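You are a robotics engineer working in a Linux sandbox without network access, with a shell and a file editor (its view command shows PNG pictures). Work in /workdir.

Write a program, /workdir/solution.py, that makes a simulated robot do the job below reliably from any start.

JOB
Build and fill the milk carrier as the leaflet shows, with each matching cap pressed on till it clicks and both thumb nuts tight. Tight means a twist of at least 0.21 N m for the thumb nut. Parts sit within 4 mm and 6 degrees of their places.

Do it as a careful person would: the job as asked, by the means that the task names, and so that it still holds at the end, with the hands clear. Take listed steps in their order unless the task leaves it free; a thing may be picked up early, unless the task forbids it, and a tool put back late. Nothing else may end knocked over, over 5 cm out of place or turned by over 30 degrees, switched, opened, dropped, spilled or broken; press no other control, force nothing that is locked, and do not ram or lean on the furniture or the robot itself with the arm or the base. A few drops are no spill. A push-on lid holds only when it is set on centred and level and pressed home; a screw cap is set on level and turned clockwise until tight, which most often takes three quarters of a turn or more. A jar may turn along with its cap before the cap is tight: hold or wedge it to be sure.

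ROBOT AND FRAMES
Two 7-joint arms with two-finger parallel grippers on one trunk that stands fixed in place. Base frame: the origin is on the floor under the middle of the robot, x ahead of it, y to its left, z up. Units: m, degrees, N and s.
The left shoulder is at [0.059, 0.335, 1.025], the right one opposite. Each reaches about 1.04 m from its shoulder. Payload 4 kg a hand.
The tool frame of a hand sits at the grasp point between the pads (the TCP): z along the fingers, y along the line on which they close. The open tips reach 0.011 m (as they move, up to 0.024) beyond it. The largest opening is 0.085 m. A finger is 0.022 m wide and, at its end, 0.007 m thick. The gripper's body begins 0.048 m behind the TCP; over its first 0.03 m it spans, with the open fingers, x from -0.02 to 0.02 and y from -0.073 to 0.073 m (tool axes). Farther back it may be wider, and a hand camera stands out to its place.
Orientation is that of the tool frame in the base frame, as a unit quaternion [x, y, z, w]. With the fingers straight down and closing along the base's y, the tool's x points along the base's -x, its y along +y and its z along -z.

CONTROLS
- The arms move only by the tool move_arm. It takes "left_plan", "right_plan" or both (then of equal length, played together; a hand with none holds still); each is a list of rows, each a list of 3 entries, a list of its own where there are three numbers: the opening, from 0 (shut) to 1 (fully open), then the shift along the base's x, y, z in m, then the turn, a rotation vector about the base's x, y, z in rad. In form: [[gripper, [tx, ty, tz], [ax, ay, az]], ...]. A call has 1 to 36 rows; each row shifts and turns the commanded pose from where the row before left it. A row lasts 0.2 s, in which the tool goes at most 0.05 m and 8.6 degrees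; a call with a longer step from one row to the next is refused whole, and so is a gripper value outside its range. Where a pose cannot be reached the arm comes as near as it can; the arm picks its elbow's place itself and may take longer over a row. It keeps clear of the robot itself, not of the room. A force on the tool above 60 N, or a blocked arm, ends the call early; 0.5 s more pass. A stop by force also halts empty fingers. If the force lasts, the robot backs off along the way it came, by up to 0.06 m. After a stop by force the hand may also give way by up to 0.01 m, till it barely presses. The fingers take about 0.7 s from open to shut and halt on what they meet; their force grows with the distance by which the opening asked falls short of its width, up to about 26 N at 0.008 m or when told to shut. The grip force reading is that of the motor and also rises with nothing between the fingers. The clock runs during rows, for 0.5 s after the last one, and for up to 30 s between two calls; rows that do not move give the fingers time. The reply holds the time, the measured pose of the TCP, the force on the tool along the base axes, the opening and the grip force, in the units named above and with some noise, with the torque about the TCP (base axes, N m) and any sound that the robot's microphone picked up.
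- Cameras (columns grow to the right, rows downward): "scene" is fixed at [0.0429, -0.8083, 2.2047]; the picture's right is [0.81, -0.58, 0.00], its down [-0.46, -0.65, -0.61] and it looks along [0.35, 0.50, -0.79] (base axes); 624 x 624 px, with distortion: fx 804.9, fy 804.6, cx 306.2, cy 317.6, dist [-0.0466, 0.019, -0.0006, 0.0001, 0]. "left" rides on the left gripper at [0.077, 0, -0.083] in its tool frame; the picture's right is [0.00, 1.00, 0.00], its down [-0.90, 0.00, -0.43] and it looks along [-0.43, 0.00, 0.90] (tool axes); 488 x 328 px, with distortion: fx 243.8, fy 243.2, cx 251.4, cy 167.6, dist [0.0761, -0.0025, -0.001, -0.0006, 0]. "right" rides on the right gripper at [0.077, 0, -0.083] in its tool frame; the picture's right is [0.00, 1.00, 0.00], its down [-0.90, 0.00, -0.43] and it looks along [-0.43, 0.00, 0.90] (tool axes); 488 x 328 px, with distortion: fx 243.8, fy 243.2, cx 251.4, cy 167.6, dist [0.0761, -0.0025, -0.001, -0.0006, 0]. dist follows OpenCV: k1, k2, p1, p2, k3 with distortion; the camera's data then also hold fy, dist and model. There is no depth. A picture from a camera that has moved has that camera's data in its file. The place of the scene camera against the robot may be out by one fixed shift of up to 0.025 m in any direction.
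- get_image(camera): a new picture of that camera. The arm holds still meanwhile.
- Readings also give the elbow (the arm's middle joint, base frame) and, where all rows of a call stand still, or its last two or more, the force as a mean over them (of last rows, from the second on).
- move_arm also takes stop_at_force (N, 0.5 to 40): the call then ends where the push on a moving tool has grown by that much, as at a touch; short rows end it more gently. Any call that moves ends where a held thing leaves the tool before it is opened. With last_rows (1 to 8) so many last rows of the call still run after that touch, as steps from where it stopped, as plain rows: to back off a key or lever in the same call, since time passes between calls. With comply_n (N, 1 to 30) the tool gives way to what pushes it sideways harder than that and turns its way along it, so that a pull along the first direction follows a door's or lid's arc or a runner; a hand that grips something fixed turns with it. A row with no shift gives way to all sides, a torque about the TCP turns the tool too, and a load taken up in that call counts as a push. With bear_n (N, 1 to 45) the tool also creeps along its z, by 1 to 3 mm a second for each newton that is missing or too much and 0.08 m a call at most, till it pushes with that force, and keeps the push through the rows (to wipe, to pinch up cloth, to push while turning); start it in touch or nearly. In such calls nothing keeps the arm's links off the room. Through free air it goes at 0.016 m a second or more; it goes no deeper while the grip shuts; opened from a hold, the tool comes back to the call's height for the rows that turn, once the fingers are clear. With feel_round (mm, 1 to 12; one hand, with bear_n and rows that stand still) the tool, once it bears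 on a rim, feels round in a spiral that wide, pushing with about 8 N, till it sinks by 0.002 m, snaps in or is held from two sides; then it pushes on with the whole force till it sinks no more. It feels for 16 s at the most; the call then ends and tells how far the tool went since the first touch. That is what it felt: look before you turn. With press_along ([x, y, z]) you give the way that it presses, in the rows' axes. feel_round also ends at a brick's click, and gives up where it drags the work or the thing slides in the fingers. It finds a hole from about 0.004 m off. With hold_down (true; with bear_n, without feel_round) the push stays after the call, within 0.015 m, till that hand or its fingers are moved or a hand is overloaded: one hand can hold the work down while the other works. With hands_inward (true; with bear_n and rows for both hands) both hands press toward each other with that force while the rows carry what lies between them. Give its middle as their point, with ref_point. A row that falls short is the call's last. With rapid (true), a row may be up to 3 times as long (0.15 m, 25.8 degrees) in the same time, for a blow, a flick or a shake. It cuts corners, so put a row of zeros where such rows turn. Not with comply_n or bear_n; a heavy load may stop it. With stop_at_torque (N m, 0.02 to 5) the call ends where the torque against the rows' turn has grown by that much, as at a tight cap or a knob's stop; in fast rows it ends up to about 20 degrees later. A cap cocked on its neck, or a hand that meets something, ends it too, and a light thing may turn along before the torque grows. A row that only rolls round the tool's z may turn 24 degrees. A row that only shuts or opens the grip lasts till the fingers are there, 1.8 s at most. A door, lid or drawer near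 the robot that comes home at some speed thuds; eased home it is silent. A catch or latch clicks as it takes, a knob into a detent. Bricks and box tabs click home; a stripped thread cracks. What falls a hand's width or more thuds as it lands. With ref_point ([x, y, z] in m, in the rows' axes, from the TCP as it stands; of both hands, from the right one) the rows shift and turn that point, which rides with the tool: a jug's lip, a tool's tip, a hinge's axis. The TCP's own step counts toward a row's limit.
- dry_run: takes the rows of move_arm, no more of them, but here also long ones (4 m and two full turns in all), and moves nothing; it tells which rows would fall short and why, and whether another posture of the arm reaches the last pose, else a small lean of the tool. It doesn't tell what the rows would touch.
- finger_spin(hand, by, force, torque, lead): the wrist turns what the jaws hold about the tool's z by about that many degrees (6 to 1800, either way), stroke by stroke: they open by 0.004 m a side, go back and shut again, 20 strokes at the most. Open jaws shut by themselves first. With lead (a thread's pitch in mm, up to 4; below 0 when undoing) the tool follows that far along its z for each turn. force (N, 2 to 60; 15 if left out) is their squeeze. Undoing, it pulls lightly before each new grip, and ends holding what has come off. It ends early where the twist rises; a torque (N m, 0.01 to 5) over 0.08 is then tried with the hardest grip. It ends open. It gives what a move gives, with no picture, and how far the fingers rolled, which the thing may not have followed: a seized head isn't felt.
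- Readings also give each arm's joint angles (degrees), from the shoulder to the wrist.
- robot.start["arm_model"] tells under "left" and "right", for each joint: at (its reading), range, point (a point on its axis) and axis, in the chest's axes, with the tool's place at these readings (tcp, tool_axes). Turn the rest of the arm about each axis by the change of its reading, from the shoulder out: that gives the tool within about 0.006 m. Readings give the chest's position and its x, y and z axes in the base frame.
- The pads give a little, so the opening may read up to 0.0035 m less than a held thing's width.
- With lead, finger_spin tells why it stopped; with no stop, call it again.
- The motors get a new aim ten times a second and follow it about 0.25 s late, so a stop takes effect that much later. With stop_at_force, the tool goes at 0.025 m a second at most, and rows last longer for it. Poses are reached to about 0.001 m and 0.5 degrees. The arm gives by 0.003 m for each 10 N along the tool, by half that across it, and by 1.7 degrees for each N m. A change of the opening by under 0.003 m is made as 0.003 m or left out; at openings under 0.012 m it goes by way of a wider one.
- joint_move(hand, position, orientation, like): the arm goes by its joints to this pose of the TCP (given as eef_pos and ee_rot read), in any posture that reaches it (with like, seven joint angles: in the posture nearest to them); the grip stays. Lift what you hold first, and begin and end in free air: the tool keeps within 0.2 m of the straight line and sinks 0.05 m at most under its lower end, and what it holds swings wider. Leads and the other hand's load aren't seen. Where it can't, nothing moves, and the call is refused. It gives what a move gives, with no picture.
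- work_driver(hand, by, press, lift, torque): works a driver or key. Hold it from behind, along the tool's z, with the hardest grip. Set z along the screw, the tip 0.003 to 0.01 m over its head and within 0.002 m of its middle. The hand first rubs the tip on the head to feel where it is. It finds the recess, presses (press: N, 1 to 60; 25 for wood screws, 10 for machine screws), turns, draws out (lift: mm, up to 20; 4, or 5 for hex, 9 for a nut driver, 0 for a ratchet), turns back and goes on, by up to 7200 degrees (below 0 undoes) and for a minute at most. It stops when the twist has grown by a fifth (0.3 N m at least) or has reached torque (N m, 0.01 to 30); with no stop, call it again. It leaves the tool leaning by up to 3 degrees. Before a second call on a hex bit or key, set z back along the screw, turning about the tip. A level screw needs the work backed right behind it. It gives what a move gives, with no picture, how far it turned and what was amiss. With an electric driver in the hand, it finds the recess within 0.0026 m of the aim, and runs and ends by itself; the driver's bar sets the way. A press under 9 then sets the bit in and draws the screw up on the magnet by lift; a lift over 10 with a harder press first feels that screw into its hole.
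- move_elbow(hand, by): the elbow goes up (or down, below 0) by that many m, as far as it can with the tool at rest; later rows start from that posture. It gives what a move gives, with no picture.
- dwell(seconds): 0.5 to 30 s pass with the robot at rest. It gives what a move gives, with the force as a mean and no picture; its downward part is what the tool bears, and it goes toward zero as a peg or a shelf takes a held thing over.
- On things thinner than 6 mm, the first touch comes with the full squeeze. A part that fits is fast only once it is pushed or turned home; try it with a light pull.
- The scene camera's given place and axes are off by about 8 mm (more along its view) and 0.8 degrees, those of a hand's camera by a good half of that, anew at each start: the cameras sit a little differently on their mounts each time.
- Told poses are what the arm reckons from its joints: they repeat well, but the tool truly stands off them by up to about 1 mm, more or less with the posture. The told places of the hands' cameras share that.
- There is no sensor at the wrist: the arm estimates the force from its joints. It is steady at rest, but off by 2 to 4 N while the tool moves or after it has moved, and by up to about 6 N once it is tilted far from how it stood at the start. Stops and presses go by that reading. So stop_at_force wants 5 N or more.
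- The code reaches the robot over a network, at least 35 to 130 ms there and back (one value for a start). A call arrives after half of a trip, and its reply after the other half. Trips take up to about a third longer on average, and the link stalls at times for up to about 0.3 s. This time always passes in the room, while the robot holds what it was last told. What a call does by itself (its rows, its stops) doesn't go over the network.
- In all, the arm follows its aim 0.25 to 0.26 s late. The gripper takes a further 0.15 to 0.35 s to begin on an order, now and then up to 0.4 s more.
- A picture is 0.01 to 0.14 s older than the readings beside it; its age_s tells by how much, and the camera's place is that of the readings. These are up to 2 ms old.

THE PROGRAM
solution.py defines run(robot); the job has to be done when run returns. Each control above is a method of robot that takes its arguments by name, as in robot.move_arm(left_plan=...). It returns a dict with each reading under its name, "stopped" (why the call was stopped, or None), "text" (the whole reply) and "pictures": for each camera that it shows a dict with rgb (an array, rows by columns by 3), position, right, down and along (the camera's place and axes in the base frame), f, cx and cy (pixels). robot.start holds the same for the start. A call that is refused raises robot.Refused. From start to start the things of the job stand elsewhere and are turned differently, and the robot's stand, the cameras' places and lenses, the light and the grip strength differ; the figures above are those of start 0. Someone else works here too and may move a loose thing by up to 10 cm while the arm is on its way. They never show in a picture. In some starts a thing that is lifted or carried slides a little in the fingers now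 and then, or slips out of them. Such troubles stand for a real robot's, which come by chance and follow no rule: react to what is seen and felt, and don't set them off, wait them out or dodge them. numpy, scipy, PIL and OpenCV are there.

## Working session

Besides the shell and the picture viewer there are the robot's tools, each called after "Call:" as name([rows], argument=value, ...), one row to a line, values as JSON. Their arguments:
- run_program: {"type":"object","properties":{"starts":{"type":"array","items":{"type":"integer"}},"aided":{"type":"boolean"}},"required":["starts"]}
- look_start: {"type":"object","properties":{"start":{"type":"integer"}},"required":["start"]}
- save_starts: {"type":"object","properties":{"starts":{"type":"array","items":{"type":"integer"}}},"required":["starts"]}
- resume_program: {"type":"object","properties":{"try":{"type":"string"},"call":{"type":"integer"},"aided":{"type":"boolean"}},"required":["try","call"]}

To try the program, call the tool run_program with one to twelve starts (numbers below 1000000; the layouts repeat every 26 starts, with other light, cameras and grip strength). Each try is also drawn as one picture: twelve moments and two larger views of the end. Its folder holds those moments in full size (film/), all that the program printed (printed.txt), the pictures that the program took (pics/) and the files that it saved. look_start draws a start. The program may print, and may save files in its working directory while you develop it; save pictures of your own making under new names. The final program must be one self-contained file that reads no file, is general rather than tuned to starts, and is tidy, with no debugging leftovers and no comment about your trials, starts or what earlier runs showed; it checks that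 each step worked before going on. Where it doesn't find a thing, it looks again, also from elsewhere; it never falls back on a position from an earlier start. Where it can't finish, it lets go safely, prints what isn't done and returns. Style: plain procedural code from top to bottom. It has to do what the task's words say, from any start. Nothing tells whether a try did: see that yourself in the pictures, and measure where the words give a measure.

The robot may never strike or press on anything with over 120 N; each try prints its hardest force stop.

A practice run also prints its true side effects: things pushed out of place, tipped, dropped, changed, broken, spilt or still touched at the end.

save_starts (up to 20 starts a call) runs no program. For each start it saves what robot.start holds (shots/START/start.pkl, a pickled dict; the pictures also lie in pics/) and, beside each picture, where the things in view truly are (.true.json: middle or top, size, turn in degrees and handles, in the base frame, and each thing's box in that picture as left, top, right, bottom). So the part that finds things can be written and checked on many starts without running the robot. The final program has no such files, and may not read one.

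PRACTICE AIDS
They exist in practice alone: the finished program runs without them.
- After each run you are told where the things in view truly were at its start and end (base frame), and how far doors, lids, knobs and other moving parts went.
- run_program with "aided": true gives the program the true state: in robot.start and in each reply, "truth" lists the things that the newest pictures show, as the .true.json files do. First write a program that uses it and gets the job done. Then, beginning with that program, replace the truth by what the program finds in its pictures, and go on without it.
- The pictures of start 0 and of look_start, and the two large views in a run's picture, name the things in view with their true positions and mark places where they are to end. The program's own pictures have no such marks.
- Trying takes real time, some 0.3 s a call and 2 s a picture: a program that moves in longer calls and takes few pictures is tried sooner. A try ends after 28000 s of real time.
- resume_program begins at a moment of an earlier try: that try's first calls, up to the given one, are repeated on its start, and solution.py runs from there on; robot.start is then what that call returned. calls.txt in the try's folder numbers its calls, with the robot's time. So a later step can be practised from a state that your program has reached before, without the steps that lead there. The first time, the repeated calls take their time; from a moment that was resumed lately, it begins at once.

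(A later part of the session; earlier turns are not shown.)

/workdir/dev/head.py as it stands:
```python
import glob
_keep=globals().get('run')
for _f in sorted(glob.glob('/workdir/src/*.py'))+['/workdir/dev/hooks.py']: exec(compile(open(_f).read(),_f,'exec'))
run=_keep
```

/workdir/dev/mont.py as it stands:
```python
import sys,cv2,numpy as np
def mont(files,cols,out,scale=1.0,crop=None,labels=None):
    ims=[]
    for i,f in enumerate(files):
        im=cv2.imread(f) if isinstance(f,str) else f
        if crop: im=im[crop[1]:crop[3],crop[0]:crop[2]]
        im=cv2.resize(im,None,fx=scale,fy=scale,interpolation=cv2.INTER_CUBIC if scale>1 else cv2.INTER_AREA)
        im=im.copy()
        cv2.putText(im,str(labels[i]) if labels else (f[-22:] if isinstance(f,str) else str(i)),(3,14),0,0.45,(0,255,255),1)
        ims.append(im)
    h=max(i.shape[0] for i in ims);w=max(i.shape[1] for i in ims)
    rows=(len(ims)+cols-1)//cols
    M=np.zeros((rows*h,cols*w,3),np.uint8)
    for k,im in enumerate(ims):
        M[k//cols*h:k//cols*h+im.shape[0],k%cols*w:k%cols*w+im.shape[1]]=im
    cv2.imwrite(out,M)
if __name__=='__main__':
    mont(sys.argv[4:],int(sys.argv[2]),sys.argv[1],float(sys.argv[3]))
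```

```bash
cd /workdir && cat dev/lg.sh; bash dev/lg.sh 039_start177 125 200 | cut -c1-220 | head -90; cat dev/off.py; cat dev/show.py; cat dev/hooks.py
```

```text
#!/bin/bash
# lg.sh RUN FROM TO [all]: compact log between calls
f=/workdir/runs/$1/log.txt
awk -v a=$2 -v b=$3 '{n=$1; gsub(/[^0-9]/,"",n); if ($0 ~ /^ *\[[0-9]+ t/) cur=n+0} cur>=a && cur<=b' $f | { if [ -z "$4" ]; then grep -v "^   \[" ; else cat; fi; } | sed 's/move_arm //; s/stop_at_force/saf/; s/hardest press of base, trunk or arm so far/HP/; s/ez1.*wall ...../ /; s/(.* hand): the force.*//; s/sig \[[^]]*\] //; s/, /,/g; s/-0\.0\b/0/g; s/\.0\b//g' | cut -c1-170
[126 t242 p42] align bar 1 [42] 0.003 share 0.71 d [0.5,0.9,0] rot[0,0,-1.3]
[127 t245 p42] CHECKPOINT 127 room
[127 t245 p42] SEAT end board [0,-91,0] rot[0,0,0]
[127 t245 p42] TAKE end board 1 left 18.2 grip [-43.9,0,147.9] rot[176.1,0,37.4] to [609.5,36.6,756] rot[0,0,3.8]
[129 t250 p43] align rack [43] 0.003 share 0.74 d [0.5,0.5,0] rot[0,0,0.1]
[132 t256 p43] took True
[133 t259 p43] DROPPED end board 1 [741.8,464.1,834.6] rot[0.2,-0.1,-1.5] floor [603.4,127.4,756] rot[0,0,3.8] None
[134 t260 p43] CHECKPOINT 134 dropped
[149 t289 p49] LOOKED end board 1 False merit 0.07 [741.8,464.1,834.6] rot[0.2,-0.1,-1.5] views 45 49 30s
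[181 t376 p62] LOOKED end board 1 True merit 0.08 [670.7,324,869.8] rot[-18.9,-93.3,26.6] views 58 62 40s
[197 t438 p67] LOOKED end board 1 True merit 0.10 [690.5,147.2,751] rot[-67.4,-72.1,72.1] views 63 67 30s
[197 t438 p67] SET ASIDE end board 1
[197 t438 p67] plan aside end board 1 ['left','right'] 11s
[197 t438 p67] TAKE end board 1 left -2.1 grip [40,-17,-13] rot[-69.3,69.3,69.3] to pass
import sys,os;sys.path.insert(0,'/workdir/dev');os.chdir('/tmp')
exec(open('/workdir/dev/head.py').read())
from mont import mont
class R0: start={}
def ck(run,n): restore(R0,f'/workdir/runs/{run}/ck/{n}.pkl')
def loadv(run,n):
    v,c=pickle.load(open(f'/workdir/runs/{run}/v/{n}.pkl','rb'));v['image']=v['image'].astype(np.float32);THINGS.clear();THINGS.update(c['things']);HANDS.update({s:dict(h,hold=h.get('hold') and Hold(*h['hold'])) for s,h in c['hands'].items()});STATE.update(c['state']);STATE['reply']={};return v
def top(extra=(),s=900):
    T=np.linalg.inv(THINGS['table']['at']);im=np.full((int(.62*s),int(1.2*s),3),60,np.uint8)
    def draw(B,col):
        for b in B:
            c=(T@b@np.array(list(itertools.product((-1,1),(-1,1),(-1,1),(1,)))).T).T
            cv2.polylines(im,[cv2.convexHull(np.c_[-c[:,1]*s+20,(.6-c[:,0])*s].astype(np.int32))],True,col,1)
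    for n,t in THINGS.items(): draw(boxes_of([n])[:4] if t['kind'] in LOOSE else boxes_of([n]),{'red':(0,0,255),'green':(0,255,0)}.get(t.get('paint'),(255,255,255)))
    for B,col in extra: draw(B,col)
    return im
def fix_old():
    for t in THINGS.values(): t.setdefault('on','floor' if t.get('seated') else None);t.setdefault('doubts',0)
_lv=loadv
def loadv(run,n): v=_lv(run,n);fix_old();return v
_ck=ck
def ck(run,n): _ck(run,n);fix_old()
# python show.py RUN z cols n1 n2 ... : overlays of stored views, each with the state stored at the next picture where the thing didn't move
import sys,os;run=os.path.abspath(sys.argv[1]);os.chdir('/tmp');sys.path.insert(0,'/workdir/dev')
exec(open('/workdir/dev/head.py').read())
from mont import mont
def loadv(n,run=run):
    v,c=pickle.load(open(f'{run}/v/{n}.pkl','rb'));v['image']=v['image'].astype(np.float32);THINGS.clear();THINGS.update(c['things']);HANDS.update(c['hands']);STATE.update(c['state']);STATE['reply']={};return v
if __name__=='__main__':
    z=float(sys.argv[2]);ns=sys.argv[4:]
    mont([overlay(loadv(int(n)),z=z) for n in ns],int(sys.argv[3]),'/tmp/m.png',1,labels=ns)
# development hooks, exec'd after src in the same namespace
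import time,pickle,os,sys,traceback
np.set_printoptions(precision=4,suppress=True,linewidth=200)
LOG=open('log.txt','w',buffering=1)
MINWALL=[9];CALLS=[0];PICS=[0];VIEWS=[]
def log(*a): print(f"[{CALLS[0]} t{STATE['reply'].get('clock',0):.0f} p{PICS[0]}]",*a,file=LOG)
def r3(x,n=1): return np.round(np.asarray(x,float),n).tolist()
def fr(f): return f"{r3(f[:3,3]*1000)} rot{r3(Rotation.from_matrix(f[:3,:3]).as_rotvec()/DEG)}"
class Spy:
    def __init__(s,r): s._r=r;s.start=r.start;s.Refused=r.Refused
    def __getattr__(s,n):
        f=getattr(s._r,n)
        def g(**k):
            try: rep=f(**k)
            except s.Refused as e: log('REFUSED',n,str(e)[:300]);print('REF',n,CALLS[0]);raise
            CALLS[0]+=1;CPU[n]=CPU.get(n,0)+1
            if n=='get_image': PICS[0]+=1
            elif n=='dry_run': pass
            else:
                opts={a:(r3(b,0) if a=='like' else b) for a,b in k.items() if 'plan' not in a and a not in ('position','orientation')};sides=[h for h in SIDES if h+'_plan' in k or k.get('hand')==h]
                extra={a:b for a,b in rep.items() if not a.startswith(('left','right','chest')) and a not in('text','pictures','truth','clock','stopped')}
                for h in sides:
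                    w=''
                    if 'table' in THINGS: w=-placed(np.linalg.inv(THINGS['table']['at']),rep[h+'_elbow'])[1];MINWALL[0]=min(MINWALL[0],w);w=f"wall {w:.2f}"
                    print(f"   [{CALLS[0]} t{rep['clock']:.0f}] {n} {h} {len(k.get(h+'_plan',[]))} {opts} pos{r3(np.array(rep[h+'_eef_pos'])*1000)} F{r3(rep[h+'_ft_force'])} op{rep[h+'_opening']*1000:.1f} j{[round(a) for a in rep[h+'_joint angles']]} ez{rep[h+'_elbow'][2]:.2f} {w} {(rep['stopped'] or '')[:75]} {({a:b for a,b in extra.items() if not a.startswith('stopped')}) or ''}",file=LOG)
            if 'truth' in rep: STATE['truth']=rep['truth']
            return rep
        return g
def overlay(v,names=None,z=2):
    im=cv2.resize(np.clip(v['image'][:,:,::-1]*1.2,0,255).astype(np.uint8),None,fx=z,fy=z,interpolation=cv2.INTER_CUBIC)
    for n in names or THINGS:
        s=trace(v,n,0.001)
        if not s: continue
        pl,w=peaks(s,np.zeros(len(s['pixels'])),1.5)
        for p,a,b in zip(s['pixels'],pl,w):
            cv2.circle(im,tuple((((p+.5)*z-.5)*16).astype(int).tolist()),14,(0,255,0) if b>.3 and abs(a)<.8 else (255,0,255),-1,cv2.LINE_AA,4)
    return im
def state(full=False):
    import copy
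    return copy.deepcopy({'things':THINGS,'hands':{s:dict(h,hold=h['hold'] and tuple(h['hold'])) for s,h in HANDS.items()},'state':{k:v for k,v in STATE.items() if k not in('robot','reply') and (full or k!='survey')},'calls':CALLS[0],'pics':PICS[0]})
def checkpoint(tag=''):
    os.makedirs('ck',exist_ok=True);pickle.dump(state(True),open(f'ck/{CALLS[0]}.pkl','wb'));log('CHECKPOINT',CALLS[0],tag)
def restore(robot,path):
    c=pickle.load(open(path,'rb'));STATE.clear();STATE.update(c['state'],robot=robot,reply=robot.start);THINGS.clear();THINGS.update(c['things']);HANDS.update({s:dict(h,hold=h.get('hold') and Hold(*h['hold'])) for s,h in c['hands'].items()});CALLS[0]=c['calls'];PICS[0]=c['pics'];STATE.setdefault('misses',0);[t.setdefault('doubts',0) for t in THINGS.values()]
_snap=snap
def snap(camera):
    v=_snap(camera);v['n']=PICS[0];os.makedirs('v',exist_ok=True)
    pickle.dump((dict(v,image=v['image'].astype(np.uint8)),state()),open(f"v/{PICS[0]}.pkl",'wb'));return v
def wrap(name,before=None,after=None):
    if name not in globals(): return
    f=globals()[name]
    def g(*a,**k):
        c=before(*a,**k) if before else None;t=time.process_time()
        r=f(*a,**k)
        if after: after(r,c,time.process_time()-t,*a,**k)
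        return r
    globals()[name]=g
def _al(r,c,t,name,views,span,*a,**k):
    if a and len(a[0])==1: return
    if name!='trial' and len(views)<4 and STATE.get('ceiling')==CRUISE: log('align',name,[v.get('n') for v in views],span,'share %.2f'%r[0],'sig',r3(r[1]*1000,2),'d',fr(np.linalg.inv(c)@THINGS[name]['at']))
wrap('align',lambda name,*a,**k:THINGS[name]['at'].copy(),_al)
wrap('search',None,lambda r,c,t,k,n,*a,**kw:log('search',k,n,[r3(w[:2,3]*1000,0) for w in r],'%.1fs'%t))
wrap('plan',None,lambda r,c,t,n,*a,**kw:CPU.update(plan=CPU.get('plan',0)+t))
STATE.setdefault('misses',0)
CPU={}
wrap('take',lambda n,r:log('TAKE',n,r['side'],round(r['merit']*1000,1),'grip',fr(r['grip']),'to',fr(r['way'][-1]) if 'way' in r else 'pass'),lambda r,*a:log('took',r))
wrap('set_aside',lambda n,*a,**k:log('SET ASIDE',n),lambda *a,**k:checkpoint_here('aside'))
wrap('find_again',lambda n,*a:log('FIND AGAIN',n))
wrap('shift_floor',lambda g:log('SLIDE',fr(g)))
wrap('route',None,lambda r,c,t,*a:log('route %.1fs'%t) if t>1.5 else 0)
wrap('calibrate',None,lambda r,c,t,*a:log('mounts',[r3(HANDS[s]['mount']*1000) for s in SIDES]))
def truth_errors():
    out=[]
    for t in STATE.get('truth',STATE['robot'].start.get('truth',[])):
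        for key,k in (('floor','floor'),('end b','end board'),('side b','side board'),('long','long divider'),('short','short divider'),('block','block'),('bottle','bottle'),('bar','bar'),('nut','nut')):
            if key in t['name']:
                c=[(placed(T['at'],[0,0.003 if k=='end board' else 0,0])[:2]-t['centre'][:2])*1000 for T in THINGS.values() if T['kind']==k]
                out.append(round(float(min(np.linalg.norm(c,axis=1))),1) if c else None)
    return out

def checkpoint_here(tag=''):
    take_reply(STATE['robot'].dwell(seconds=0.5));checkpoint(tag)
def guarded(f,*a):
    try: f(*a);return True
    except Exception:
        print('CRASH',traceback.format_exc()[-80:]);open("trace.txt","a").write(traceback.format_exc())
        try: checkpoint_here('failed');snap('scene')
        except Exception: pass
wrap('seat_part',lambda k,s,*a:log('SEAT',k,fr(s)),lambda r,c,t,k,*a:checkpoint_here('seated '+k))
wrap('lower',None,lambda r,c,t,side,seat,*a:log('part',fr(np.linalg.inv(seat)@held_at(side))))
wrap('steer',None,lambda r,c,t,side,w:log('steered',fr(np.linalg.inv(w)@held_at(side))))

def _ll(r,c,t,side,view,ground=None):
    d=np.linalg.inv(c)@HANDS[side]['grip']
    if np.abs(d-np.eye(4)).max()>1e-6: log('SLID',HANDS[side]['holds'],fr(d),'grounded' if ground else '')
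wrap('look_at_load',lambda side,*a:HANDS[side]['grip'].copy(),_ll)

def _rec(name,side):
    log('DROPPED',name,fr(THINGS[name]['at']),'floor',fr(THINGS['floor']['at']),STATE['reply'].get('heard'));print('DROP',name,CALLS[0],'z',round((THINGS[name]['at'][2,3]-TABLE)*1000));checkpoint_here('dropped');snap('scene')
wrap('recover',_rec)
wrap('withdraw',lambda *a:(log('WITHDRAW'),print('WD',CALLS[0])))
wrap('find_again',lambda n,*a:print('FA',n,CALLS[0]))
MERIT=[0]
wrap('likeliest',None,lambda r,*a:MERIT.__setitem__(0,r[1]))
def _lf(r,c,t,n,m,rad):
    log('LOOKED',n,r,'merit %.2f'%MERIT[0],fr(THINGS[n]['at']),'views',c+1,PICS[0],'%.0fs'%t);pickle.dump((n,c+1,PICS[0],m,None),open(f'set{c+1}.pkl','wb'))
    at=THINGS[n]['at'];print('LF',n,CALLS[0],'%.2f'%MERIT[0],f"tilt{np.degrees(np.arccos(np.clip(at[2,2],-1,1))):.0f} z{(lowest_of(boxes_of([n]))-TABLE)*1000:.0f}" if r else 'none')
wrap('look_for',lambda *a:PICS[0],_lf)
wrap('hand_over',lambda n,t:log('HAND OVER',n,t['side'],'at',fr(t['meeting']),'grip',fr(t['grip'])),lambda r,c,t,n,*a:(log('handed',r),print('HO',r,CALLS[0])))
wrap('plan_aside',None,lambda r,c,t,n,*a:log('plan aside',n,[g['side'] for g in r[0]],'%.0fs'%t))
wrap('close_on',None,lambda r,*a:r or print('MISS',CALLS[0]))
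def crashlog(name):
    f=globals()[name]
    def g(*a):
        try: return f(*a)
        except Trouble: raise
        except Exception as e:
            if type(e).__name__!='Enough': print('CRASH',CALLS[0],repr(e)[:90]);open('trace.txt','a').write(traceback.format_exc());checkpoint('crash')
            raise
    globals()[name]=g
for _n in ('survey','make_room','build','clear_hands','complete'): crashlog(_n)
wrap('put_down',lambda s,w:log('PUT DOWN',fr(w)))
wrap('survey',None,lambda *a:checkpoint_here('survey'))
wrap('make_room',None,lambda *a:checkpoint_here('room'))
wrap('tighten',None,lambda r,c,t,n:log('TIGHT',n))
def _tr(s,*a):
    Exception.__init__(s,*a)
    if type(s) in (Trouble,Blocked):
        print('TROUBLE',CALLS[0],str(a[0])[:70]);log('TROUBLE',a[0]);open('trace.txt','a').write(''.join(traceback.format_stack()[-14:]));checkpoint('trouble')
Trouble.__init__=_tr
```

```bash
cd /workdir && cat dev/raw.py; python3 dev/raw.py 1.3 3 0 488 0 328 039_start177/43 039_start177/45 039_start177/46 039_start177/47 039_start177/48 039_start177/49; bash dev/lg.sh 039_start177 129 136 a | cut -c1-200
```

```text
# raw.py zoom cols x0 x1 y0 y1 RUN/n ... : raw crops of stored views
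import sys;a=sys.argv[1:];exec(open('/workdir/dev/off.py').read())
z=float(a[0]);x0,x1,y0,y1=map(int,a[2:6]);ims=[]
for s in a[6:]:
    r,n=s.split('/');v=loadv(r,int(n));ims.append(cv2.resize(np.clip(v['image'][y0:y1,x0:x1,::-1]*1.3,0,255).astype(np.uint8),None,fx=z,fy=z,interpolation=cv2.INTER_CUBIC))
mont(ims,int(a[1]),'/tmp/m.png',1,labels=[s.split('start')[1] for s in a[6:]])
[129 t250 p43] align rack [43] 0.003 share 0.74 d [0.5,0.5,0] rot[0,0,0.1]
   [130 t253] left 10 {'saf': 8} pos[691.9,479.3,906.1] F[0,1.1,-0.9] op30.7 j[-18,38,-2,83,-10,36,26]   
   [131 t255] left 2 {} pos[691.9,479.4,906.2] F[0.1,1.1,-0.7] op9.9 j[-18,38,-2,83,-10,36,26]   
   [132 t256] left 5 {'saf': 20} pos[692,479.3,930] F[0,0,-4.3] op9.9 j[-18,37,-2,81,-10,40,25]   
[132 t256 p43] took True
   [133 t259] left 36 {} pos[697.7,464.7,982.7] F[0.1,0.9,-0.4] op0 j[-14,34,1,76,-10,47,22]  stopped in row 5 (left hand): the held thing left the tool; the commanded p 
[133 t259 p43] DROPPED end board 1 [741.8,464.1,834.6] rot[0.2,-0.1,-1.5] floor [603.4,127.4,756] rot[0,0,3.8] None
[134 t260 p43] CHECKPOINT 134 dropped
   [136 t262] left 2 {} pos[697.4,464.9,983] F[0.1,0.9,-0.5] op17.9 j[-14,34,1,76,-10,47,22]   
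```

View /tmp/m.png

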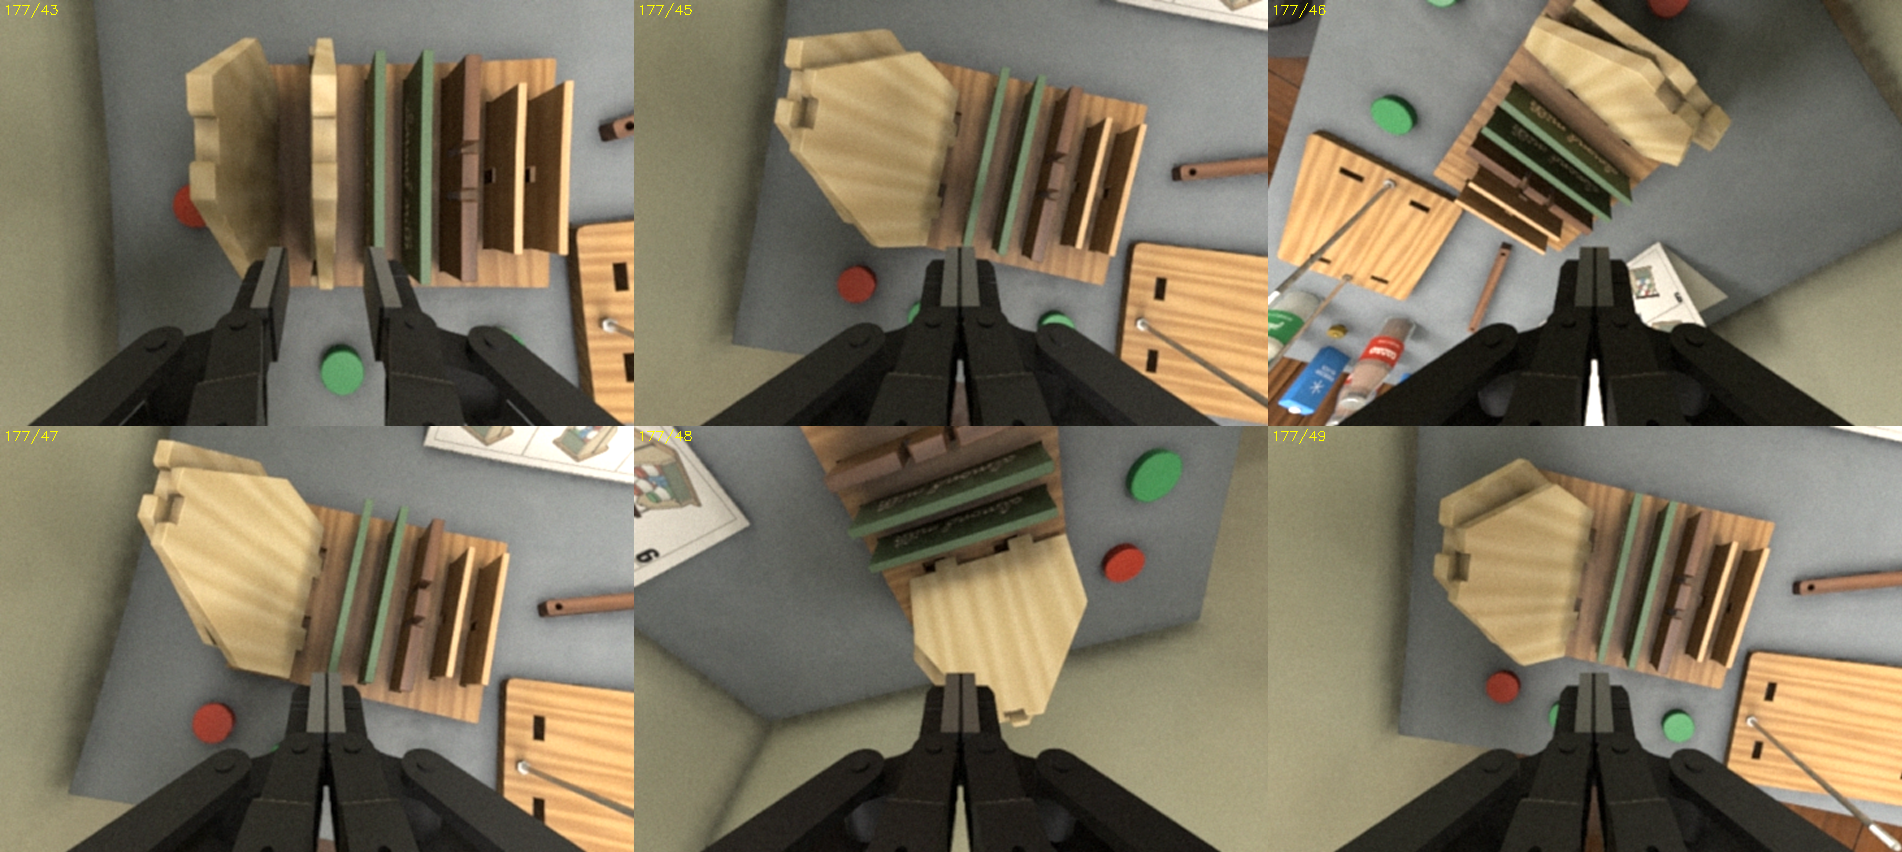

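```bash
cd /workdir && bash dev/lg.sh 039_start184 340 370 a | cut -c1-200 | head -50; grep LOOKED runs/039_start184/log.txt | head -8
```

```text
   [340 t646] right 1 {'saf': 8} pos[573.1,-121,996.3] F[0,1.3,-4.1] op32.8 j[-4,43,-51,66,28,81,54]   
   [341 t646] right 1 {'saf': 8} pos[573.1,-120.9,996.4] F[0,1.3,-4] op32.8 j[-4,43,-51,66,28,81,54]   
[341 t646 p86] steered [-0.3,-0.3,0] rot[0.1,0,0.1]
   [342 t652] right 25 {'saf': 8} pos[573.2,-121,904.2] F[1.1,-1.6,1.7] op32.8 j[-4,48,-47,76,31,68,51]   
[342 t652 p86] part [-0.5,-0.8,1.8] rot[-0.1,0.1,0.1]
   [343 t653] right 5 {'saf': 10} pos[573.1,-120.7,904.2] F[0.8,-0.7,-3.1] op32.8 j[-5,48,-48,76,32,68,50]  stopped in row 3 
[343 t653 p86] part [-0.2,-0.1,1.8] rot[0.2,0.1,0.3]
   [344 t655] right 2 {} pos[573.1,-120.7,904.2] F[1.2,0,-1] op47.3 j[-5,48,-48,76,32,68,50]   
   [345 t656] right 5 {} pos[572.9,-124.2,944.1] F[0.5,-0.4,0.2] op47.3 j[-5,46,-50,73,30,73,52]   
[346 t656 p87] align floor [87] 0.003 share 0.67 d [0.3,-0.1,0] rot[0,0,0.1]
[346 t656 p87] align bottle 3 [87] 0.003 share 0.89 d [-0.8,0,0] rot[0,0,0]
[347 t658 p87] CHECKPOINT 347 seated bottle
[347 t658 p87] SEAT bottle [35.5,50.5,0] rot[0,0,0]
[347 t658 p87] TAKE bottle 2 right 22.9 grip [-4,0,144.6] rot[179.3,0,15.7] to [636.5,-13.2,756] rot[0,0,79.1]
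   [348 t663] right 20 {} pos[562.3,-392.3,927.6] F[-0.2,-2.9,0.7] op59.1 j[-27,30,-28,95,17,49,-7]   
[349 t663 p88] align bottle 2 [88] 0.003 share 0.84 d [0.6,0.9,0] rot[0,0,0]
[349 t663 p88] align nut 2 [88] 0.004 share 0.87 d [-0.3,0.2,0] rot[0,0,0]
   [350 t666] right 10 {'saf': 8} pos[570.2,-391.3,886.6] F[-0.3,-0.3,1] op59.1 j[-25,34,-26,97,19,44,-9]   
   [351 t668] right 2 {} pos[570.2,-391.1,886.9] F[-0.5,-0.1,1] op32.5 j[-25,33,-26,97,19,44,-9]   
   [352 t670] right 3 {'saf': 20} pos[570.3,-390.7,899.3] F[-0.2,-0.5,-0.7] op32.5 j[-25,32,-26,96,18,46,-8]   
[352 t670 p88] took True
   [353 t674] right 36 {} pos[662.7,-337.9,937.7] F[-1.2,-0.1,-0.2] op15.7 j[-18,41,-30,73,20,61,2]  stopped in row 11 (right hand): the held thing left the tool; the com
[353 t674 p88] DROPPED bottle 2 [666.6,-337.1,790.8] rot[-0.1,-0.1,13.8] floor [604.7,-66.1,756] rot[0,0,4.1] None
[354 t675 p88] CHECKPOINT 354 dropped
   [356 t677] right 2 {} pos[663,-337.6,936.3] F[-0.6,1.1,-0.5] op46.8 j[-18,42,-30,73,20,61,2]   
   [357 t679] right 5 {} pos[656.5,-338.9,975.9] F[0.2,-0.5,-0.2] op46.8 j[-18,39,-31,70,19,66,3]   
   [358 t681] right 3 {} pos[609.2,-336.7,996.5] F[-0.3,-0.3,-0.8] op0 j[-19,28,-28,84,16,57,-12]   
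   [360 t684] right 13 {} pos[667,-282.3,997.5] F[-1.6,0.1,-0.4] op0 j[1,51,-35,44,42,97,66]   
   [362 t688] right 14 {} pos[562,-336.6,976.7] F[0.2,-1.2,-0.4] op0 j[-22,16,-26,111,17,27,-15]   
   [364 t691] right 14 {} pos[666.5,-391.5,998.4] F[-1.3,0.6,0] op0 j[-17,48,-8,44,-11,91,-79]   
   [366 t695] right 12 {} pos[677.8,-336.6,1006.4] F[-0.2,0,0.3] op0 j[-4,53,-13,32,10,101,-3]   
   [367 t695] right 1 {} pos[677.9,-336.3,1005.9] F[-0.2,-0.1,0.4] op0 j[-4,53,-13,32,10,101,-3]   
[368 t695 p94] LOOKED bottle 2 False merit 0.01 [666.6,-337.1,790.8] rot[-0.1,-0.1,13.8] views 90 94 16s
   [369 t714] right 8 {} pos[440.9,-474.4,1039.4] F[0.3,0.6,0.5] op0 j[-30,15,-12,91,3,74,-2]   
   [370 t715] left 5 {} pos[567.1,359.4,1034.3] F[-0.9,-1.3,-0.8] op0 j[1,11,6,102,-3,41,3]   
[368 t695 p94] LOOKED bottle 2 False merit 0.01 [666.6, -337.1, 790.8] rot[-0.1, -0.1, 13.8] views 90 94 16s
[396 t756 p107] LOOKED bottle 2 False merit 0.01 [666.6, -337.1, 790.8] rot[-0.1, -0.1, 13.8] views 103 107 16s
[406 t801 p112] LOOKED bottle 2 False merit 0.02 [666.6, -337.1, 790.8] rot[-0.1, -0.1, 13.8] views 108 112 17s
[425 t863 p117] LOOKED bottle 2 False merit 0.01 [666.6, -337.1, 790.8] rot[-0.1, -0.1, 13.8] views 113 117 18s
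[456 t937 p130] LOOKED bottle 2 False merit 0.01 [666.6, -337.1, 790.8] rot[-0.1, -0.1, 13.8] views 126 130 12s
[474 t984 p135] LOOKED bottle 2 False merit 0.00 [666.6, -337.1, 790.8] rot[-0.1, -0.1, 13.8] views 131 135 20s
[491 t1040 p140] LOOKED bottle 2 False merit 0.01 [666.6, -337.1, 790.8] rot[-0.1, -0.1, 13.8] views 136 140 16s
[507 t1081 p146] LOOKED bottle 2 False merit 0.01 [666.6, -337.1, 790.8] rot[-0.1, -0.1, 13.8] views 142 146 17s
```

View /workdir/runs/039_start184/film.png

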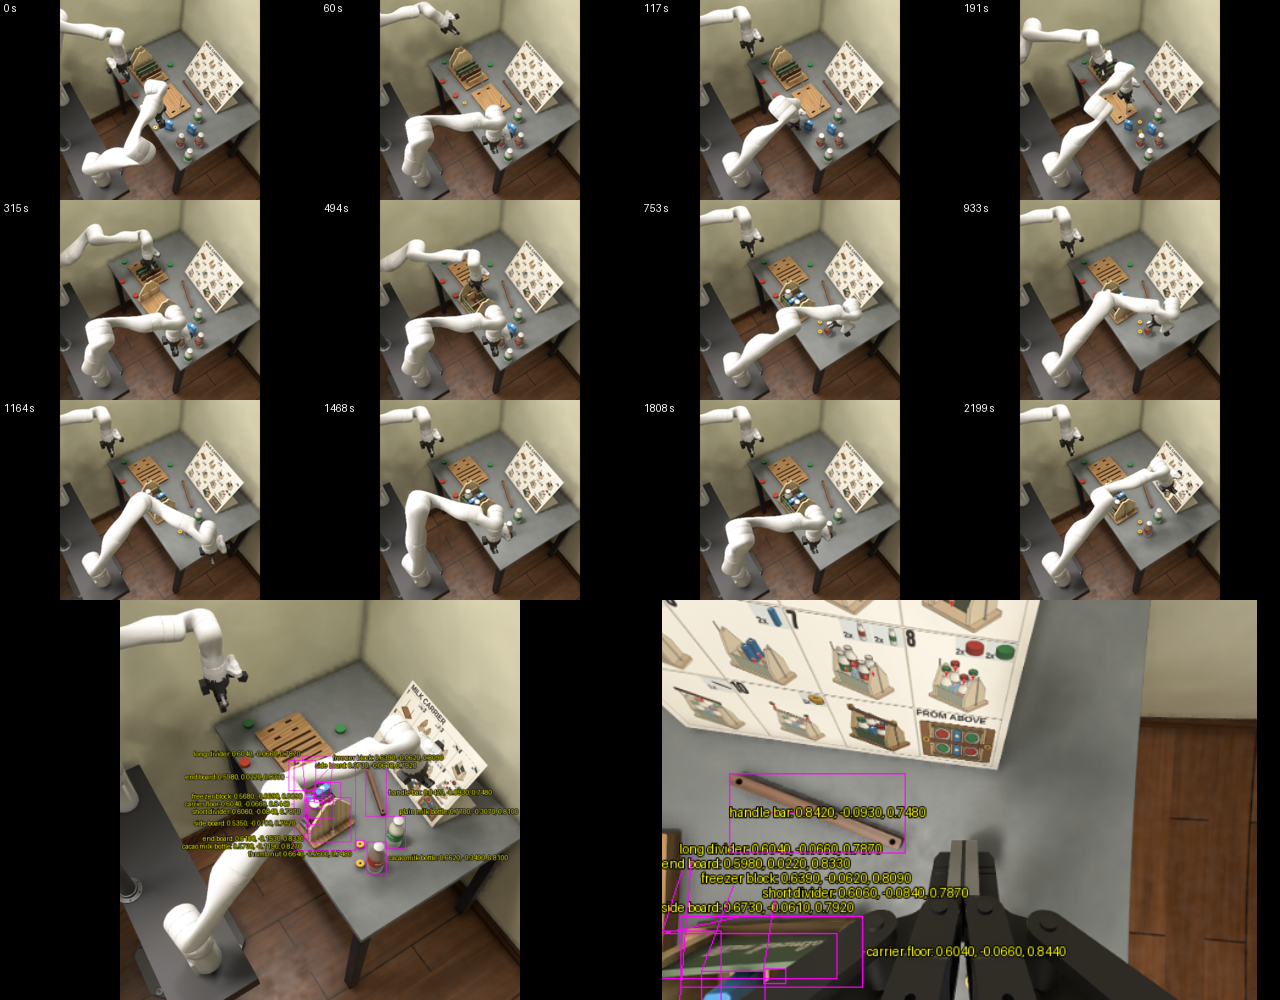

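```bash
cd /workdir && python3 dev/raw.py 1.3 3 0 488 0 328 039_start184/88 039_start184/90 039_start184/91 039_start184/92 039_start184/93 039_start184/94; cat src/c_vision.py
```

```text
# ---------------------------------------------------------------- seeing

def make_view(camera, picture):
    view = {"camera": camera, "image": picture["rgb"].astype(np.float32), "told": np.eye(4), "hand": NOTHING,
            "lens": (picture["f"], picture["fy"], picture["cx"], picture["cy"], *picture["dist"])}
    view["told"][:3] = np.column_stack([picture[key] for key in ("right", "down", "along", "position")])
    if camera in SIDES:
        view["tool"] = tool(camera)
        view["tool"][:3, :3] = view["told"][:3, :3] @ CAMERA_AXES.T
        view["told"][:3, 3] = placed(view["tool"], CAMERA_AT)
        view["hand"] = view["tool"] @ hand_boxes(float(np.clip(reading(camera, "opening"), 0, WIDEST)))[6:]
    return view


def snap(camera):
    view = make_view(camera, STATE["robot"].get_image(camera=camera)["pictures"][camera])
    if camera in SIDES and HANDS[camera]["holds"]:
        THINGS[HANDS[camera]["holds"]]["at"] = view["tool"] @ HANDS[camera]["grip"]
    return view


def moved(where, twist):
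    """The frame shifted and turned in its own axes."""
    step = np.eye(4)
    step[:3, :3], step[:3, 3] = cv2.Rodrigues(np.array(twist[3:], float))[0], twist[:3]
    return where @ step


def eye_of(view):
    return moved(view["told"], HANDS[view["camera"]]["mount"]) if view["camera"] in SIDES else view["told"]


def project(view, points, eye=None):
    """The pixels of points, and whether they lie in the picture."""
    eye = eye_of(view) if eye is None else eye
    local = (points - eye[:3, 3]) @ eye[:3, :3]
    fx, fy, cx, cy, k1, k2, p1, p2, k3 = view["lens"]
    x, y = local[..., 0] / np.maximum(local[..., 2], 0.005), local[..., 1] / np.maximum(local[..., 2], 0.005)
    r = np.minimum(x * x + y * y, 3.0)
    scale = 1 + r * (k1 + r * (k2 + r * k3))
    u = fx * (x * scale + 2 * p1 * x * y + p2 * (r + 2 * x * x)) + cx
    v = fy * (y * scale + 2 * p2 * x * y + p1 * (r + 2 * y * y)) + cy
    (rows, columns), rim = view["image"].shape[:2], view.get("rim", 3)
    return np.stack([u, v], -1), (local[..., 2] > 0.02) & (u > rim) & (u < columns - 1 - rim) & (v > rim) & (v < rows - 1 - rim)


def tints(view):
    logs = np.log(cv2.GaussianBlur(view["image"], (0, 0), 0.8) + 4)
    return np.dstack([logs[..., 0] - logs[..., 1], logs[..., 1] - logs[..., 2], logs[..., 1]])


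def table_grey(views):
    """The most common nearly neutral tint of middling brightness."""
    samples = np.vstack([tints(view)[::3, ::3].reshape(-1, 3) for view in views])
    samples = samples[(np.abs(samples - [0.02, 0.06, 4.65]) < [0.16, 0.16, 0.55]).all(1)]
    grey = np.median(samples, axis=0)
    for width in (0.08, 0.05, 0.04):
        grey = np.median(samples[(np.abs(samples - grey)[:, :2] < width).all(1)], axis=0)
    return grey


def colour_map(view):
    """For each pixel, one bit for each colour that it may have."""
    if "colours" not in view:
        tint = tints(view) - STATE.get(view["camera"] + " grey", table_grey([view]))
        view["colours"] = sum(2 ** bit * (cv2.inRange(tint, np.array(span[::2], float), np.array(span[1::2], float)) > 0)
                              for bit, span in enumerate(COLOURS.values()))
    return view["colours"]


def cover_map(view, names):
    """For each pixel, the height of the tallest known thing or finger that it shows."""
    cover = np.zeros(view["image"].shape[:2], np.float32)
    boxes = np.concatenate([boxes_of(names), view["hand"]])
    corners = (boxes[:, None, :3] @ np.array(list(itertools.product((-1, 1), (-1, 1), (-1, 1), (1,))))[..., None])[..., 0]
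    pixels, tops = np.clip(project(view, corners)[0], -2000, 2000), corners[..., 2].max(1)
    for i in np.argsort(tops):
        cv2.fillConvexPoly(cover, cv2.convexHull(pixels[i].round().astype(np.int32)), float(tops[i]))
    return cv2.dilate(cover, np.ones((5, 5), np.uint8))


def movables(but=()):
    return [name for name in THINGS if name not in ("table", "leaflet", *but)]


def probe(views, covers, samples, spots, is_round):
    """For a thing at each of the spots (x, y, z, yaw): in how many views each sample has its colour, and in how many it shows."""
    wanted = samples[:, 3].round().astype(int)
    hits, shown = np.zeros((2, len(spots), len(samples)))
    for view, cover in zip(views, covers):
        away = view["told"][:2, 3] - spots[:, :2]
        turn = np.exp(1j * (np.arctan2(away[:, 1:], away[:, :1]) if is_round else spots[:, 3:])) * (samples[:, 0] + 1j * samples[:, 1])
        points = spots[:, None, :3] + np.stack([turn.real, turn.imag, 0 * turn.real + samples[:, 2]], -1)
        pixels, inside = project(view, points)
        u, v = np.where(inside[..., None], pixels + 0.5, 0).astype(int).transpose(2, 0, 1)
        inside &= cover[v, u] < points[..., 2] + 0.001
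        hits += inside & ((colour_map(view)[v, u] & np.abs(wanted) > 0) == (wanted > 0))
        shown += inside
    return hits, shown


def candidates(of_kind, views, middle, radius, step=0.005, yaws=None):
    """Frames within the radius at which the colours fit this kind of thing, best first, with their scores."""
    model, covers = KINDS[of_kind], [cover_map(view, movables()) for view in views]
    samples, is_round = model["probes"], not model["symmetry"]
    if yaws is None:
        yaws = np.arange(0, model["symmetry"] or 0.1, min(1.5 * step / model["radius"], 20 * DEG))
    grid = np.mgrid[-radius:radius:step, -radius:radius:step].reshape(2, -1).T
    grid = grid[np.linalg.norm(grid, axis=1) < radius] + middle[:2]
    grid = np.column_stack([grid, np.full(len(grid), model["height"]), np.full(len(grid), yaws[len(yaws) // 2])])
    hits, shown = probe(views, covers, samples[:1], grid, is_round)
    grid = grid[(hits[:, 0] > 0.3 * shown[:, 0]) | (of_kind == "table")]
    spots, scores = [], []
    for yaw in yaws:
        spots.append(np.column_stack([grid[:, :3], np.full(len(grid), yaw)]))
        hits, shown = probe(views, covers, samples, spots[-1], is_round)
        scores.append(((hits + 0.1) / (shown + 0.2)) @ samples[:, 4])
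    spots, scores = np.vstack(spots), np.concatenate(scores)
    while len(spots) and scores.max() > 0.55:
        best = np.argmax(scores)
        yield frame(*spots[best]), scores[best]
        keep = np.linalg.norm((spots - spots[best])[:, :2], axis=1) > 0.025
        spots, scores = spots[keep], scores[keep]


def trace(view, name, span):
    """The points on a thing's edges that the view shows, their pixels and normals, and the contrast along each normal."""
    edges, where, eye = model_of(name)["edges"], THINGS[name]["at"], eye_of(view)
    points = placed(where, edges[:, :3])
    along, first, second = (edges[:, 3:12].reshape(-1, 3, 3) @ where[:3, :3].T).transpose(1, 0, 2)
    sight = eye[:3, 3] - points
    distance = np.linalg.norm(sight, axis=1)
    widths = np.column_stack([(first * sight).sum(1), (second * sight).sum(1)]) * edges[:, 12:] * view["lens"][0] / distance[:, None] ** 2
    outline = widths[:, 0] * widths[:, 1] < 0
    crease = (widths.min(1) > 2) & ((first * second).sum(1) < 0.87)
    pixels, inside = project(view, points)
    tangent = project(view, points + 0.001 * along)[0] - pixels
    keep = np.flatnonzero(inside & (outline | crease) & (np.linalg.norm(tangent, axis=1) > 0.3e-3 * view["lens"][0] / distance))
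    if len(keep):
        keep = keep[~hidden(eye[:3, 3], points[keep], np.concatenate([boxes_of(movables([name])), view["hand"]]))]
    if len(keep):
        keep = keep[~hidden(eye[:3, 3], points[keep], boxes_of([name]), 0.006)]
    if not len(keep):
        return None
    pixels, tangent = pixels[keep], unit(tangent[keep])
    normal = tangent[:, ::-1] * [-1, 1]
    half = int(4 * (np.clip(1.5 * span * view["lens"][0] / distance[keep].min(), 0, 45) + 4))
    line = pixels[:, None] + normal[:, None] * (np.arange(-half - 3, half + 4) / 4)[:, None]
    profile = sum(cv2.remap(view["image"], *(line + k * tangent[:, None]).astype(np.float32).transpose(2, 0, 1), cv2.INTER_CUBIC,
                            borderMode=cv2.BORDER_REPLICATE) for k in (-1, 0, 1)) / 3
    contrast = np.linalg.norm(profile[:, 6:] - profile[:, :-6], axis=2)
    level = cv2.blur(profile.mean(2), (25, 1))[:, 3:-3]
    return {"view": view, "points": edges[keep, :3], "pixels": pixels, "normal": normal, "contrast": contrast / (level + 30)}


def trace_all(views, name, span):
    """The traces of a thing and of the boards that it carries, with their points in its own frame."""
    traces = []
    for view, part in itertools.product(views, members(name)):
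        seen = trace(view, part, span) if part == name or THINGS[part]["kind"] not in LOOSE else None
        if seen:
            traces.append(dict(seen, points=placed(np.linalg.inv(THINGS[name]["at"]) @ THINGS[part]["at"], seen["points"])))
    return traces


def shifts(seen, where, eye=None):
    """How far along their normals the traced points lie, in pixels, with the thing at another frame."""
    return ((project(seen["view"], placed(where, seen["points"]), eye)[0] - seen["pixels"]) * seen["normal"]).sum(1)


def peaks(seen, near, width):
    """The place of the best edge within `width` pixels of `near` on each normal, and its weight."""
    contrast = seen["contrast"]
    half, rows = contrast.shape[1] // 2, np.arange(len(contrast))
    away = (np.arange(-half + 1, half) / 4 - near[:, None]) / width
    top = (contrast[:, 1:-1] >= contrast[:, 2:]) & (contrast[:, 1:-1] > contrast[:, :-2]) & (np.abs(away) < 1)
    merit = top * contrast[:, 1:-1] * (1 - 0.7 * away ** 2)
    index = np.argmax(merit, axis=1) + 1
    before, peak, after = contrast[rows, index - 1], contrast[rows, index], contrast[rows, index + 1]
    place = (index - half + 0.5 * (before - after) / np.minimum(before - 2 * peak + after, -1e-9)) / 4
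    weight = (merit.max(1) > 0) * np.clip((peak - 0.04) / 0.15, 0, 1)
    return np.where(weight > 0, place, near), weight


def edge_strength(view, pixels, normals):
    """How well pixels lie on edges that run across these normals: near 1 on clear edges and 0 off them."""
    if "tensor" not in view:
        image = cv2.GaussianBlur(cv2.resize(view["image"], None, fx=3, fy=3, interpolation=cv2.INTER_CUBIC), (0, 0), 2)
        dy, dx = np.gradient(image, 1 / 3, axis=(0, 1))
        tensor = np.dstack([(dx * dx).sum(2), 2 * (dx * dy).sum(2), (dy * dy).sum(2)])
        usual = cv2.GaussianBlur(tensor[..., 0] + tensor[..., 2], (0, 0), 8) + (0.02 * (image.mean(2) + 30)) ** 2
        view["tensor"] = tensor / (2.5 * usual[..., None])
    u, v = np.moveaxis((3 * pixels + 1.5).astype(int), -1, 0)
    return np.minimum((view["tensor"][v, u] * (normals[..., [0, 0, 1]] * normals[..., [0, 1, 1]])).sum(-1), 1.2)


def edge_match(view, frames, points, normals, weights):
    """For each frame, the weighted mean edge strength at a thing's points."""
    pixels, inside = project(view, points @ frames[:, :3, :3].transpose(0, 2, 1) + frames[:, None, :3, 3])
    return (inside * edge_strength(view, pixels * inside[..., None], normals)) @ weights / np.maximum(inside @ weights, 0.7 * weights.sum())


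def on_table(name):
    """The ways in which a thing can move on the table, each scaled to move its edges by about one unit."""
    model, axes = model_of(name), THINGS[name]["at"][:3, :3]
    ways = np.kron(np.diag([1, 1 / model["radius"]]), axes)
    return ways[[0, 1, 5] if model["symmetry"] or abs(axes[2, 2]) < 0.95 else [0, 1]]


def align(name, views, span, ways=None, stiffness=None):
    """Move a thing's model onto its edges in the views, by up to `span` in each of the ways.

    Returns the share of its edge points that lie on edges and the uncertainty of each way.
    """
    ways = on_table(name) if ways is None else ways
    stiffness = np.full(len(ways), 0.3 / span) if stiffness is None else stiffness
    start, total = THINGS[name]["at"], np.zeros(len(ways))
    for coarse in (True, False):
        traces = trace_all(views, name, span if coarse else 0.001)
        if not traces:
            return 0.0, np.full(len(ways), span)
        slopes = [np.column_stack([shifts(seen, moved(start, (total + 1e-4 * way) @ ways)) for way in np.eye(len(ways))]) / 1e-4 for seen in traces]
        slope, step = np.vstack(slopes), np.zeros(len(ways))
        if coarse:
            count = min(len(ways), 3)
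            steps = int(np.clip(span * np.percentile(np.abs(slope[:, :count]).max(1), 80), 2, 11 if count == 3 else 30))
            grid = np.array(list(itertools.product(np.linspace(-span, span, 2 * steps + 1), repeat=count)), np.float32)
            merit = np.zeros(len(grid))
            for seen, part in zip(traces, slopes):
                few = slice(None, None, 1 + len(slope) // 500)
                contrast = np.tanh(seen["contrast"][few] / 0.25)
                index = np.clip(4 * grid @ part[few, :count].T.astype(np.float32) + contrast.shape[1] / 2, 0, contrast.shape[1] - 1)
                merit += contrast[np.arange(len(contrast)), index.astype(int)].sum(1)
            step[:count] = grid[np.argmax(merit * (1 - 0.03 * (grid ** 2).sum(1) / span ** 2))]
        for width in (2.5, 2.0) if coarse else (1.5, 1.5):
            place, weight = np.hstack([peaks(seen, part @ step, width) for seen, part in zip(traces, slopes)])
            for _ in range(4):
                trust = weight / (1 + ((place - slope @ step) / (0.3 * width)) ** 2)
                normal = slope.T @ (slope * trust[:, None]) + np.diag(stiffness ** 2)
                step = np.linalg.solve(normal, slope.T @ (trust * place) - stiffness ** 2 * total)
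        total = total + step
        set_frame(name, moved(start, total @ ways))
    share = np.mean((weight > 0.3) * (np.abs(place - slope @ step) < 0.8)) * min(1, len(place) / 12)
    return share, 0.5 * np.sqrt(np.diag(np.linalg.inv(normal)))


def search(of_kind, count, views, middle, radius, span=0.006, least=1.15, **grid):
    """The frames of up to `count` new things of a kind within the radius, whose colours and edges both fit."""
    tried = []
    for where, score in itertools.islice(candidates(of_kind, views, middle, radius, **grid), 2 * count + 4):
        add_thing("trial", of_kind, where)
        share = align("trial", views, span)[0]
        tried.append((score + share, THINGS.pop("trial")["at"]))
    taken, found = boxes_of(movables() if of_kind in LOOSE else []), []
    for merit, where in sorted(tried, key=lambda trial: -trial[0]):
        boxes = where @ KINDS[of_kind]["boxes"]
        if merit > least and len(found) < count and gaps(boxes[None], taken)[0] > -0.006:
            found.append(where)
            taken = np.concatenate([taken, boxes])
    return found


def search_edges(name, views, radius, turn):
    """Look for a known thing around its last place by its edges alone. Returns whether it was found."""
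    start, tried = THINGS[name]["at"], []
    grid = np.mgrid[-radius:radius:0.002, -radius:radius:0.002].reshape(2, -1).T
    grid = np.array([frame(x, y) for x, y in grid if np.hypot(x, y) < radius])
    traces = trace_all(views, name, 0.001)
    few = slice(None, None, 1 + sum(len(seen["points"]) for seen in traces) // 240)
    weights = [np.ones(len(seen["points"][few])) for seen in traces]
    for yaw in np.arange(-turn, turn, 0.003 / model_of(name)["radius"]):
        frames = grid @ start @ frame(yaw=yaw)
        merit = sum(edge_match(seen["view"], frames, seen["points"][few], seen["normal"][few], weight) * weight.sum() for seen, weight in zip(traces, weights))
        tried.append((np.max(merit), frames[np.argmax(merit)]))
    best, most = start, 0.5
    for _, where in sorted(tried, key=lambda trial: -trial[0])[:8]:
        set_frame(name, where)
        share = align(name, views, 0.003)[0]
        if share > most:
            best, most = THINGS[name]["at"], share
    set_frame(name, best)
    return best is not start


def paint_of(name, views):
    """Whether a bottle's label or a cap is red or green; None if the views don't show it."""
    spot = np.array([[*THINGS[name]["at"][:3, 3], 0]])
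    samples = model_of(name)["probes"]
    samples = samples[samples[:, 3] == PAINT]
    covers = [cover_map(view, movables([name])) for view in views]
    red, green = (probe(views, covers, samples * [1, 1, 1, colours(paint) / PAINT, 1], spot, True)[0].sum() for paint in ("red", "green"))
    return "red" if red > 2 * green + 1 else "green" if green > 2 * red + 1 else None


def trace_pads(view, span):
    """The trace of the shut pads, at the depth at which they fit the view best."""
    options = []
    for depth in (0, -span / 2.5, span / 2.5):
        add_thing("pads", "pads", view["tool"] @ PADS @ frame(z=depth))
        options.append((align("pads", [view], span, np.eye(6)[:2])[0], trace(view, "pads", 0.001)))
    del THINGS["pads"]
    return max(options, key=lambda option: option[0])[1]


def calibrate(views):
    """Fit the mounts of the hands' cameras to the edges of the floor and of the shut pads."""
    blends = []
    for side in SIDES:
        own = [view for view in views if view["camera"] == side]
        blends += [dict(view, image=np.mean([each["image"] for each in own], axis=0), hand=NOTHING) for view in own[:1]]
    for floor_span, pad_span in ((0.016, None), (0.002, 0.012), (0.002, 0.002), (0.001, 0.001)):
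        floor, found = THINGS["floor"]["at"], []
        for view in views:
            if align("floor", [view], floor_span)[0] > 0.4:
                found.append((None, trace(view, "floor", 0.001)))
            THINGS["floor"]["at"] = floor
        found += [(view["tool"] @ PADS, trace_pads(view, pad_span)) for view in blends if pad_span]
        found = [(where, seen, *peaks(seen, np.zeros(len(seen["points"])), 1.5)) for where, seen in found if seen]

        def misfit(values):
            at, mount = moved(floor, values[12:] @ on_table("floor")), dict(zip(SIDES, values[:12].reshape(2, 6)))
            errors = [(shifts(seen, at if where is None else where, moved(seen["view"]["told"], mount[seen["view"]["camera"]])) - place) * weight
                      for where, seen, place, weight in found]
            return np.concatenate(errors + [values * ([100, 100, 100, 50, 50, 50] * 2 + [10] * 3)])

        values = np.concatenate([HANDS[side]["mount"] for side in SIDES] + [np.zeros(3)])
        values = least_squares(misfit, values, loss="soft_l1", f_scale=0.3, x_scale=1e-3, max_nfev=25).x
        THINGS["floor"]["at"] = moved(floor, values[12:] @ on_table("floor"))
        for side, mount in zip(SIDES, values[:12].reshape(2, 6)):
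            HANDS[side]["mount"] = mount
```

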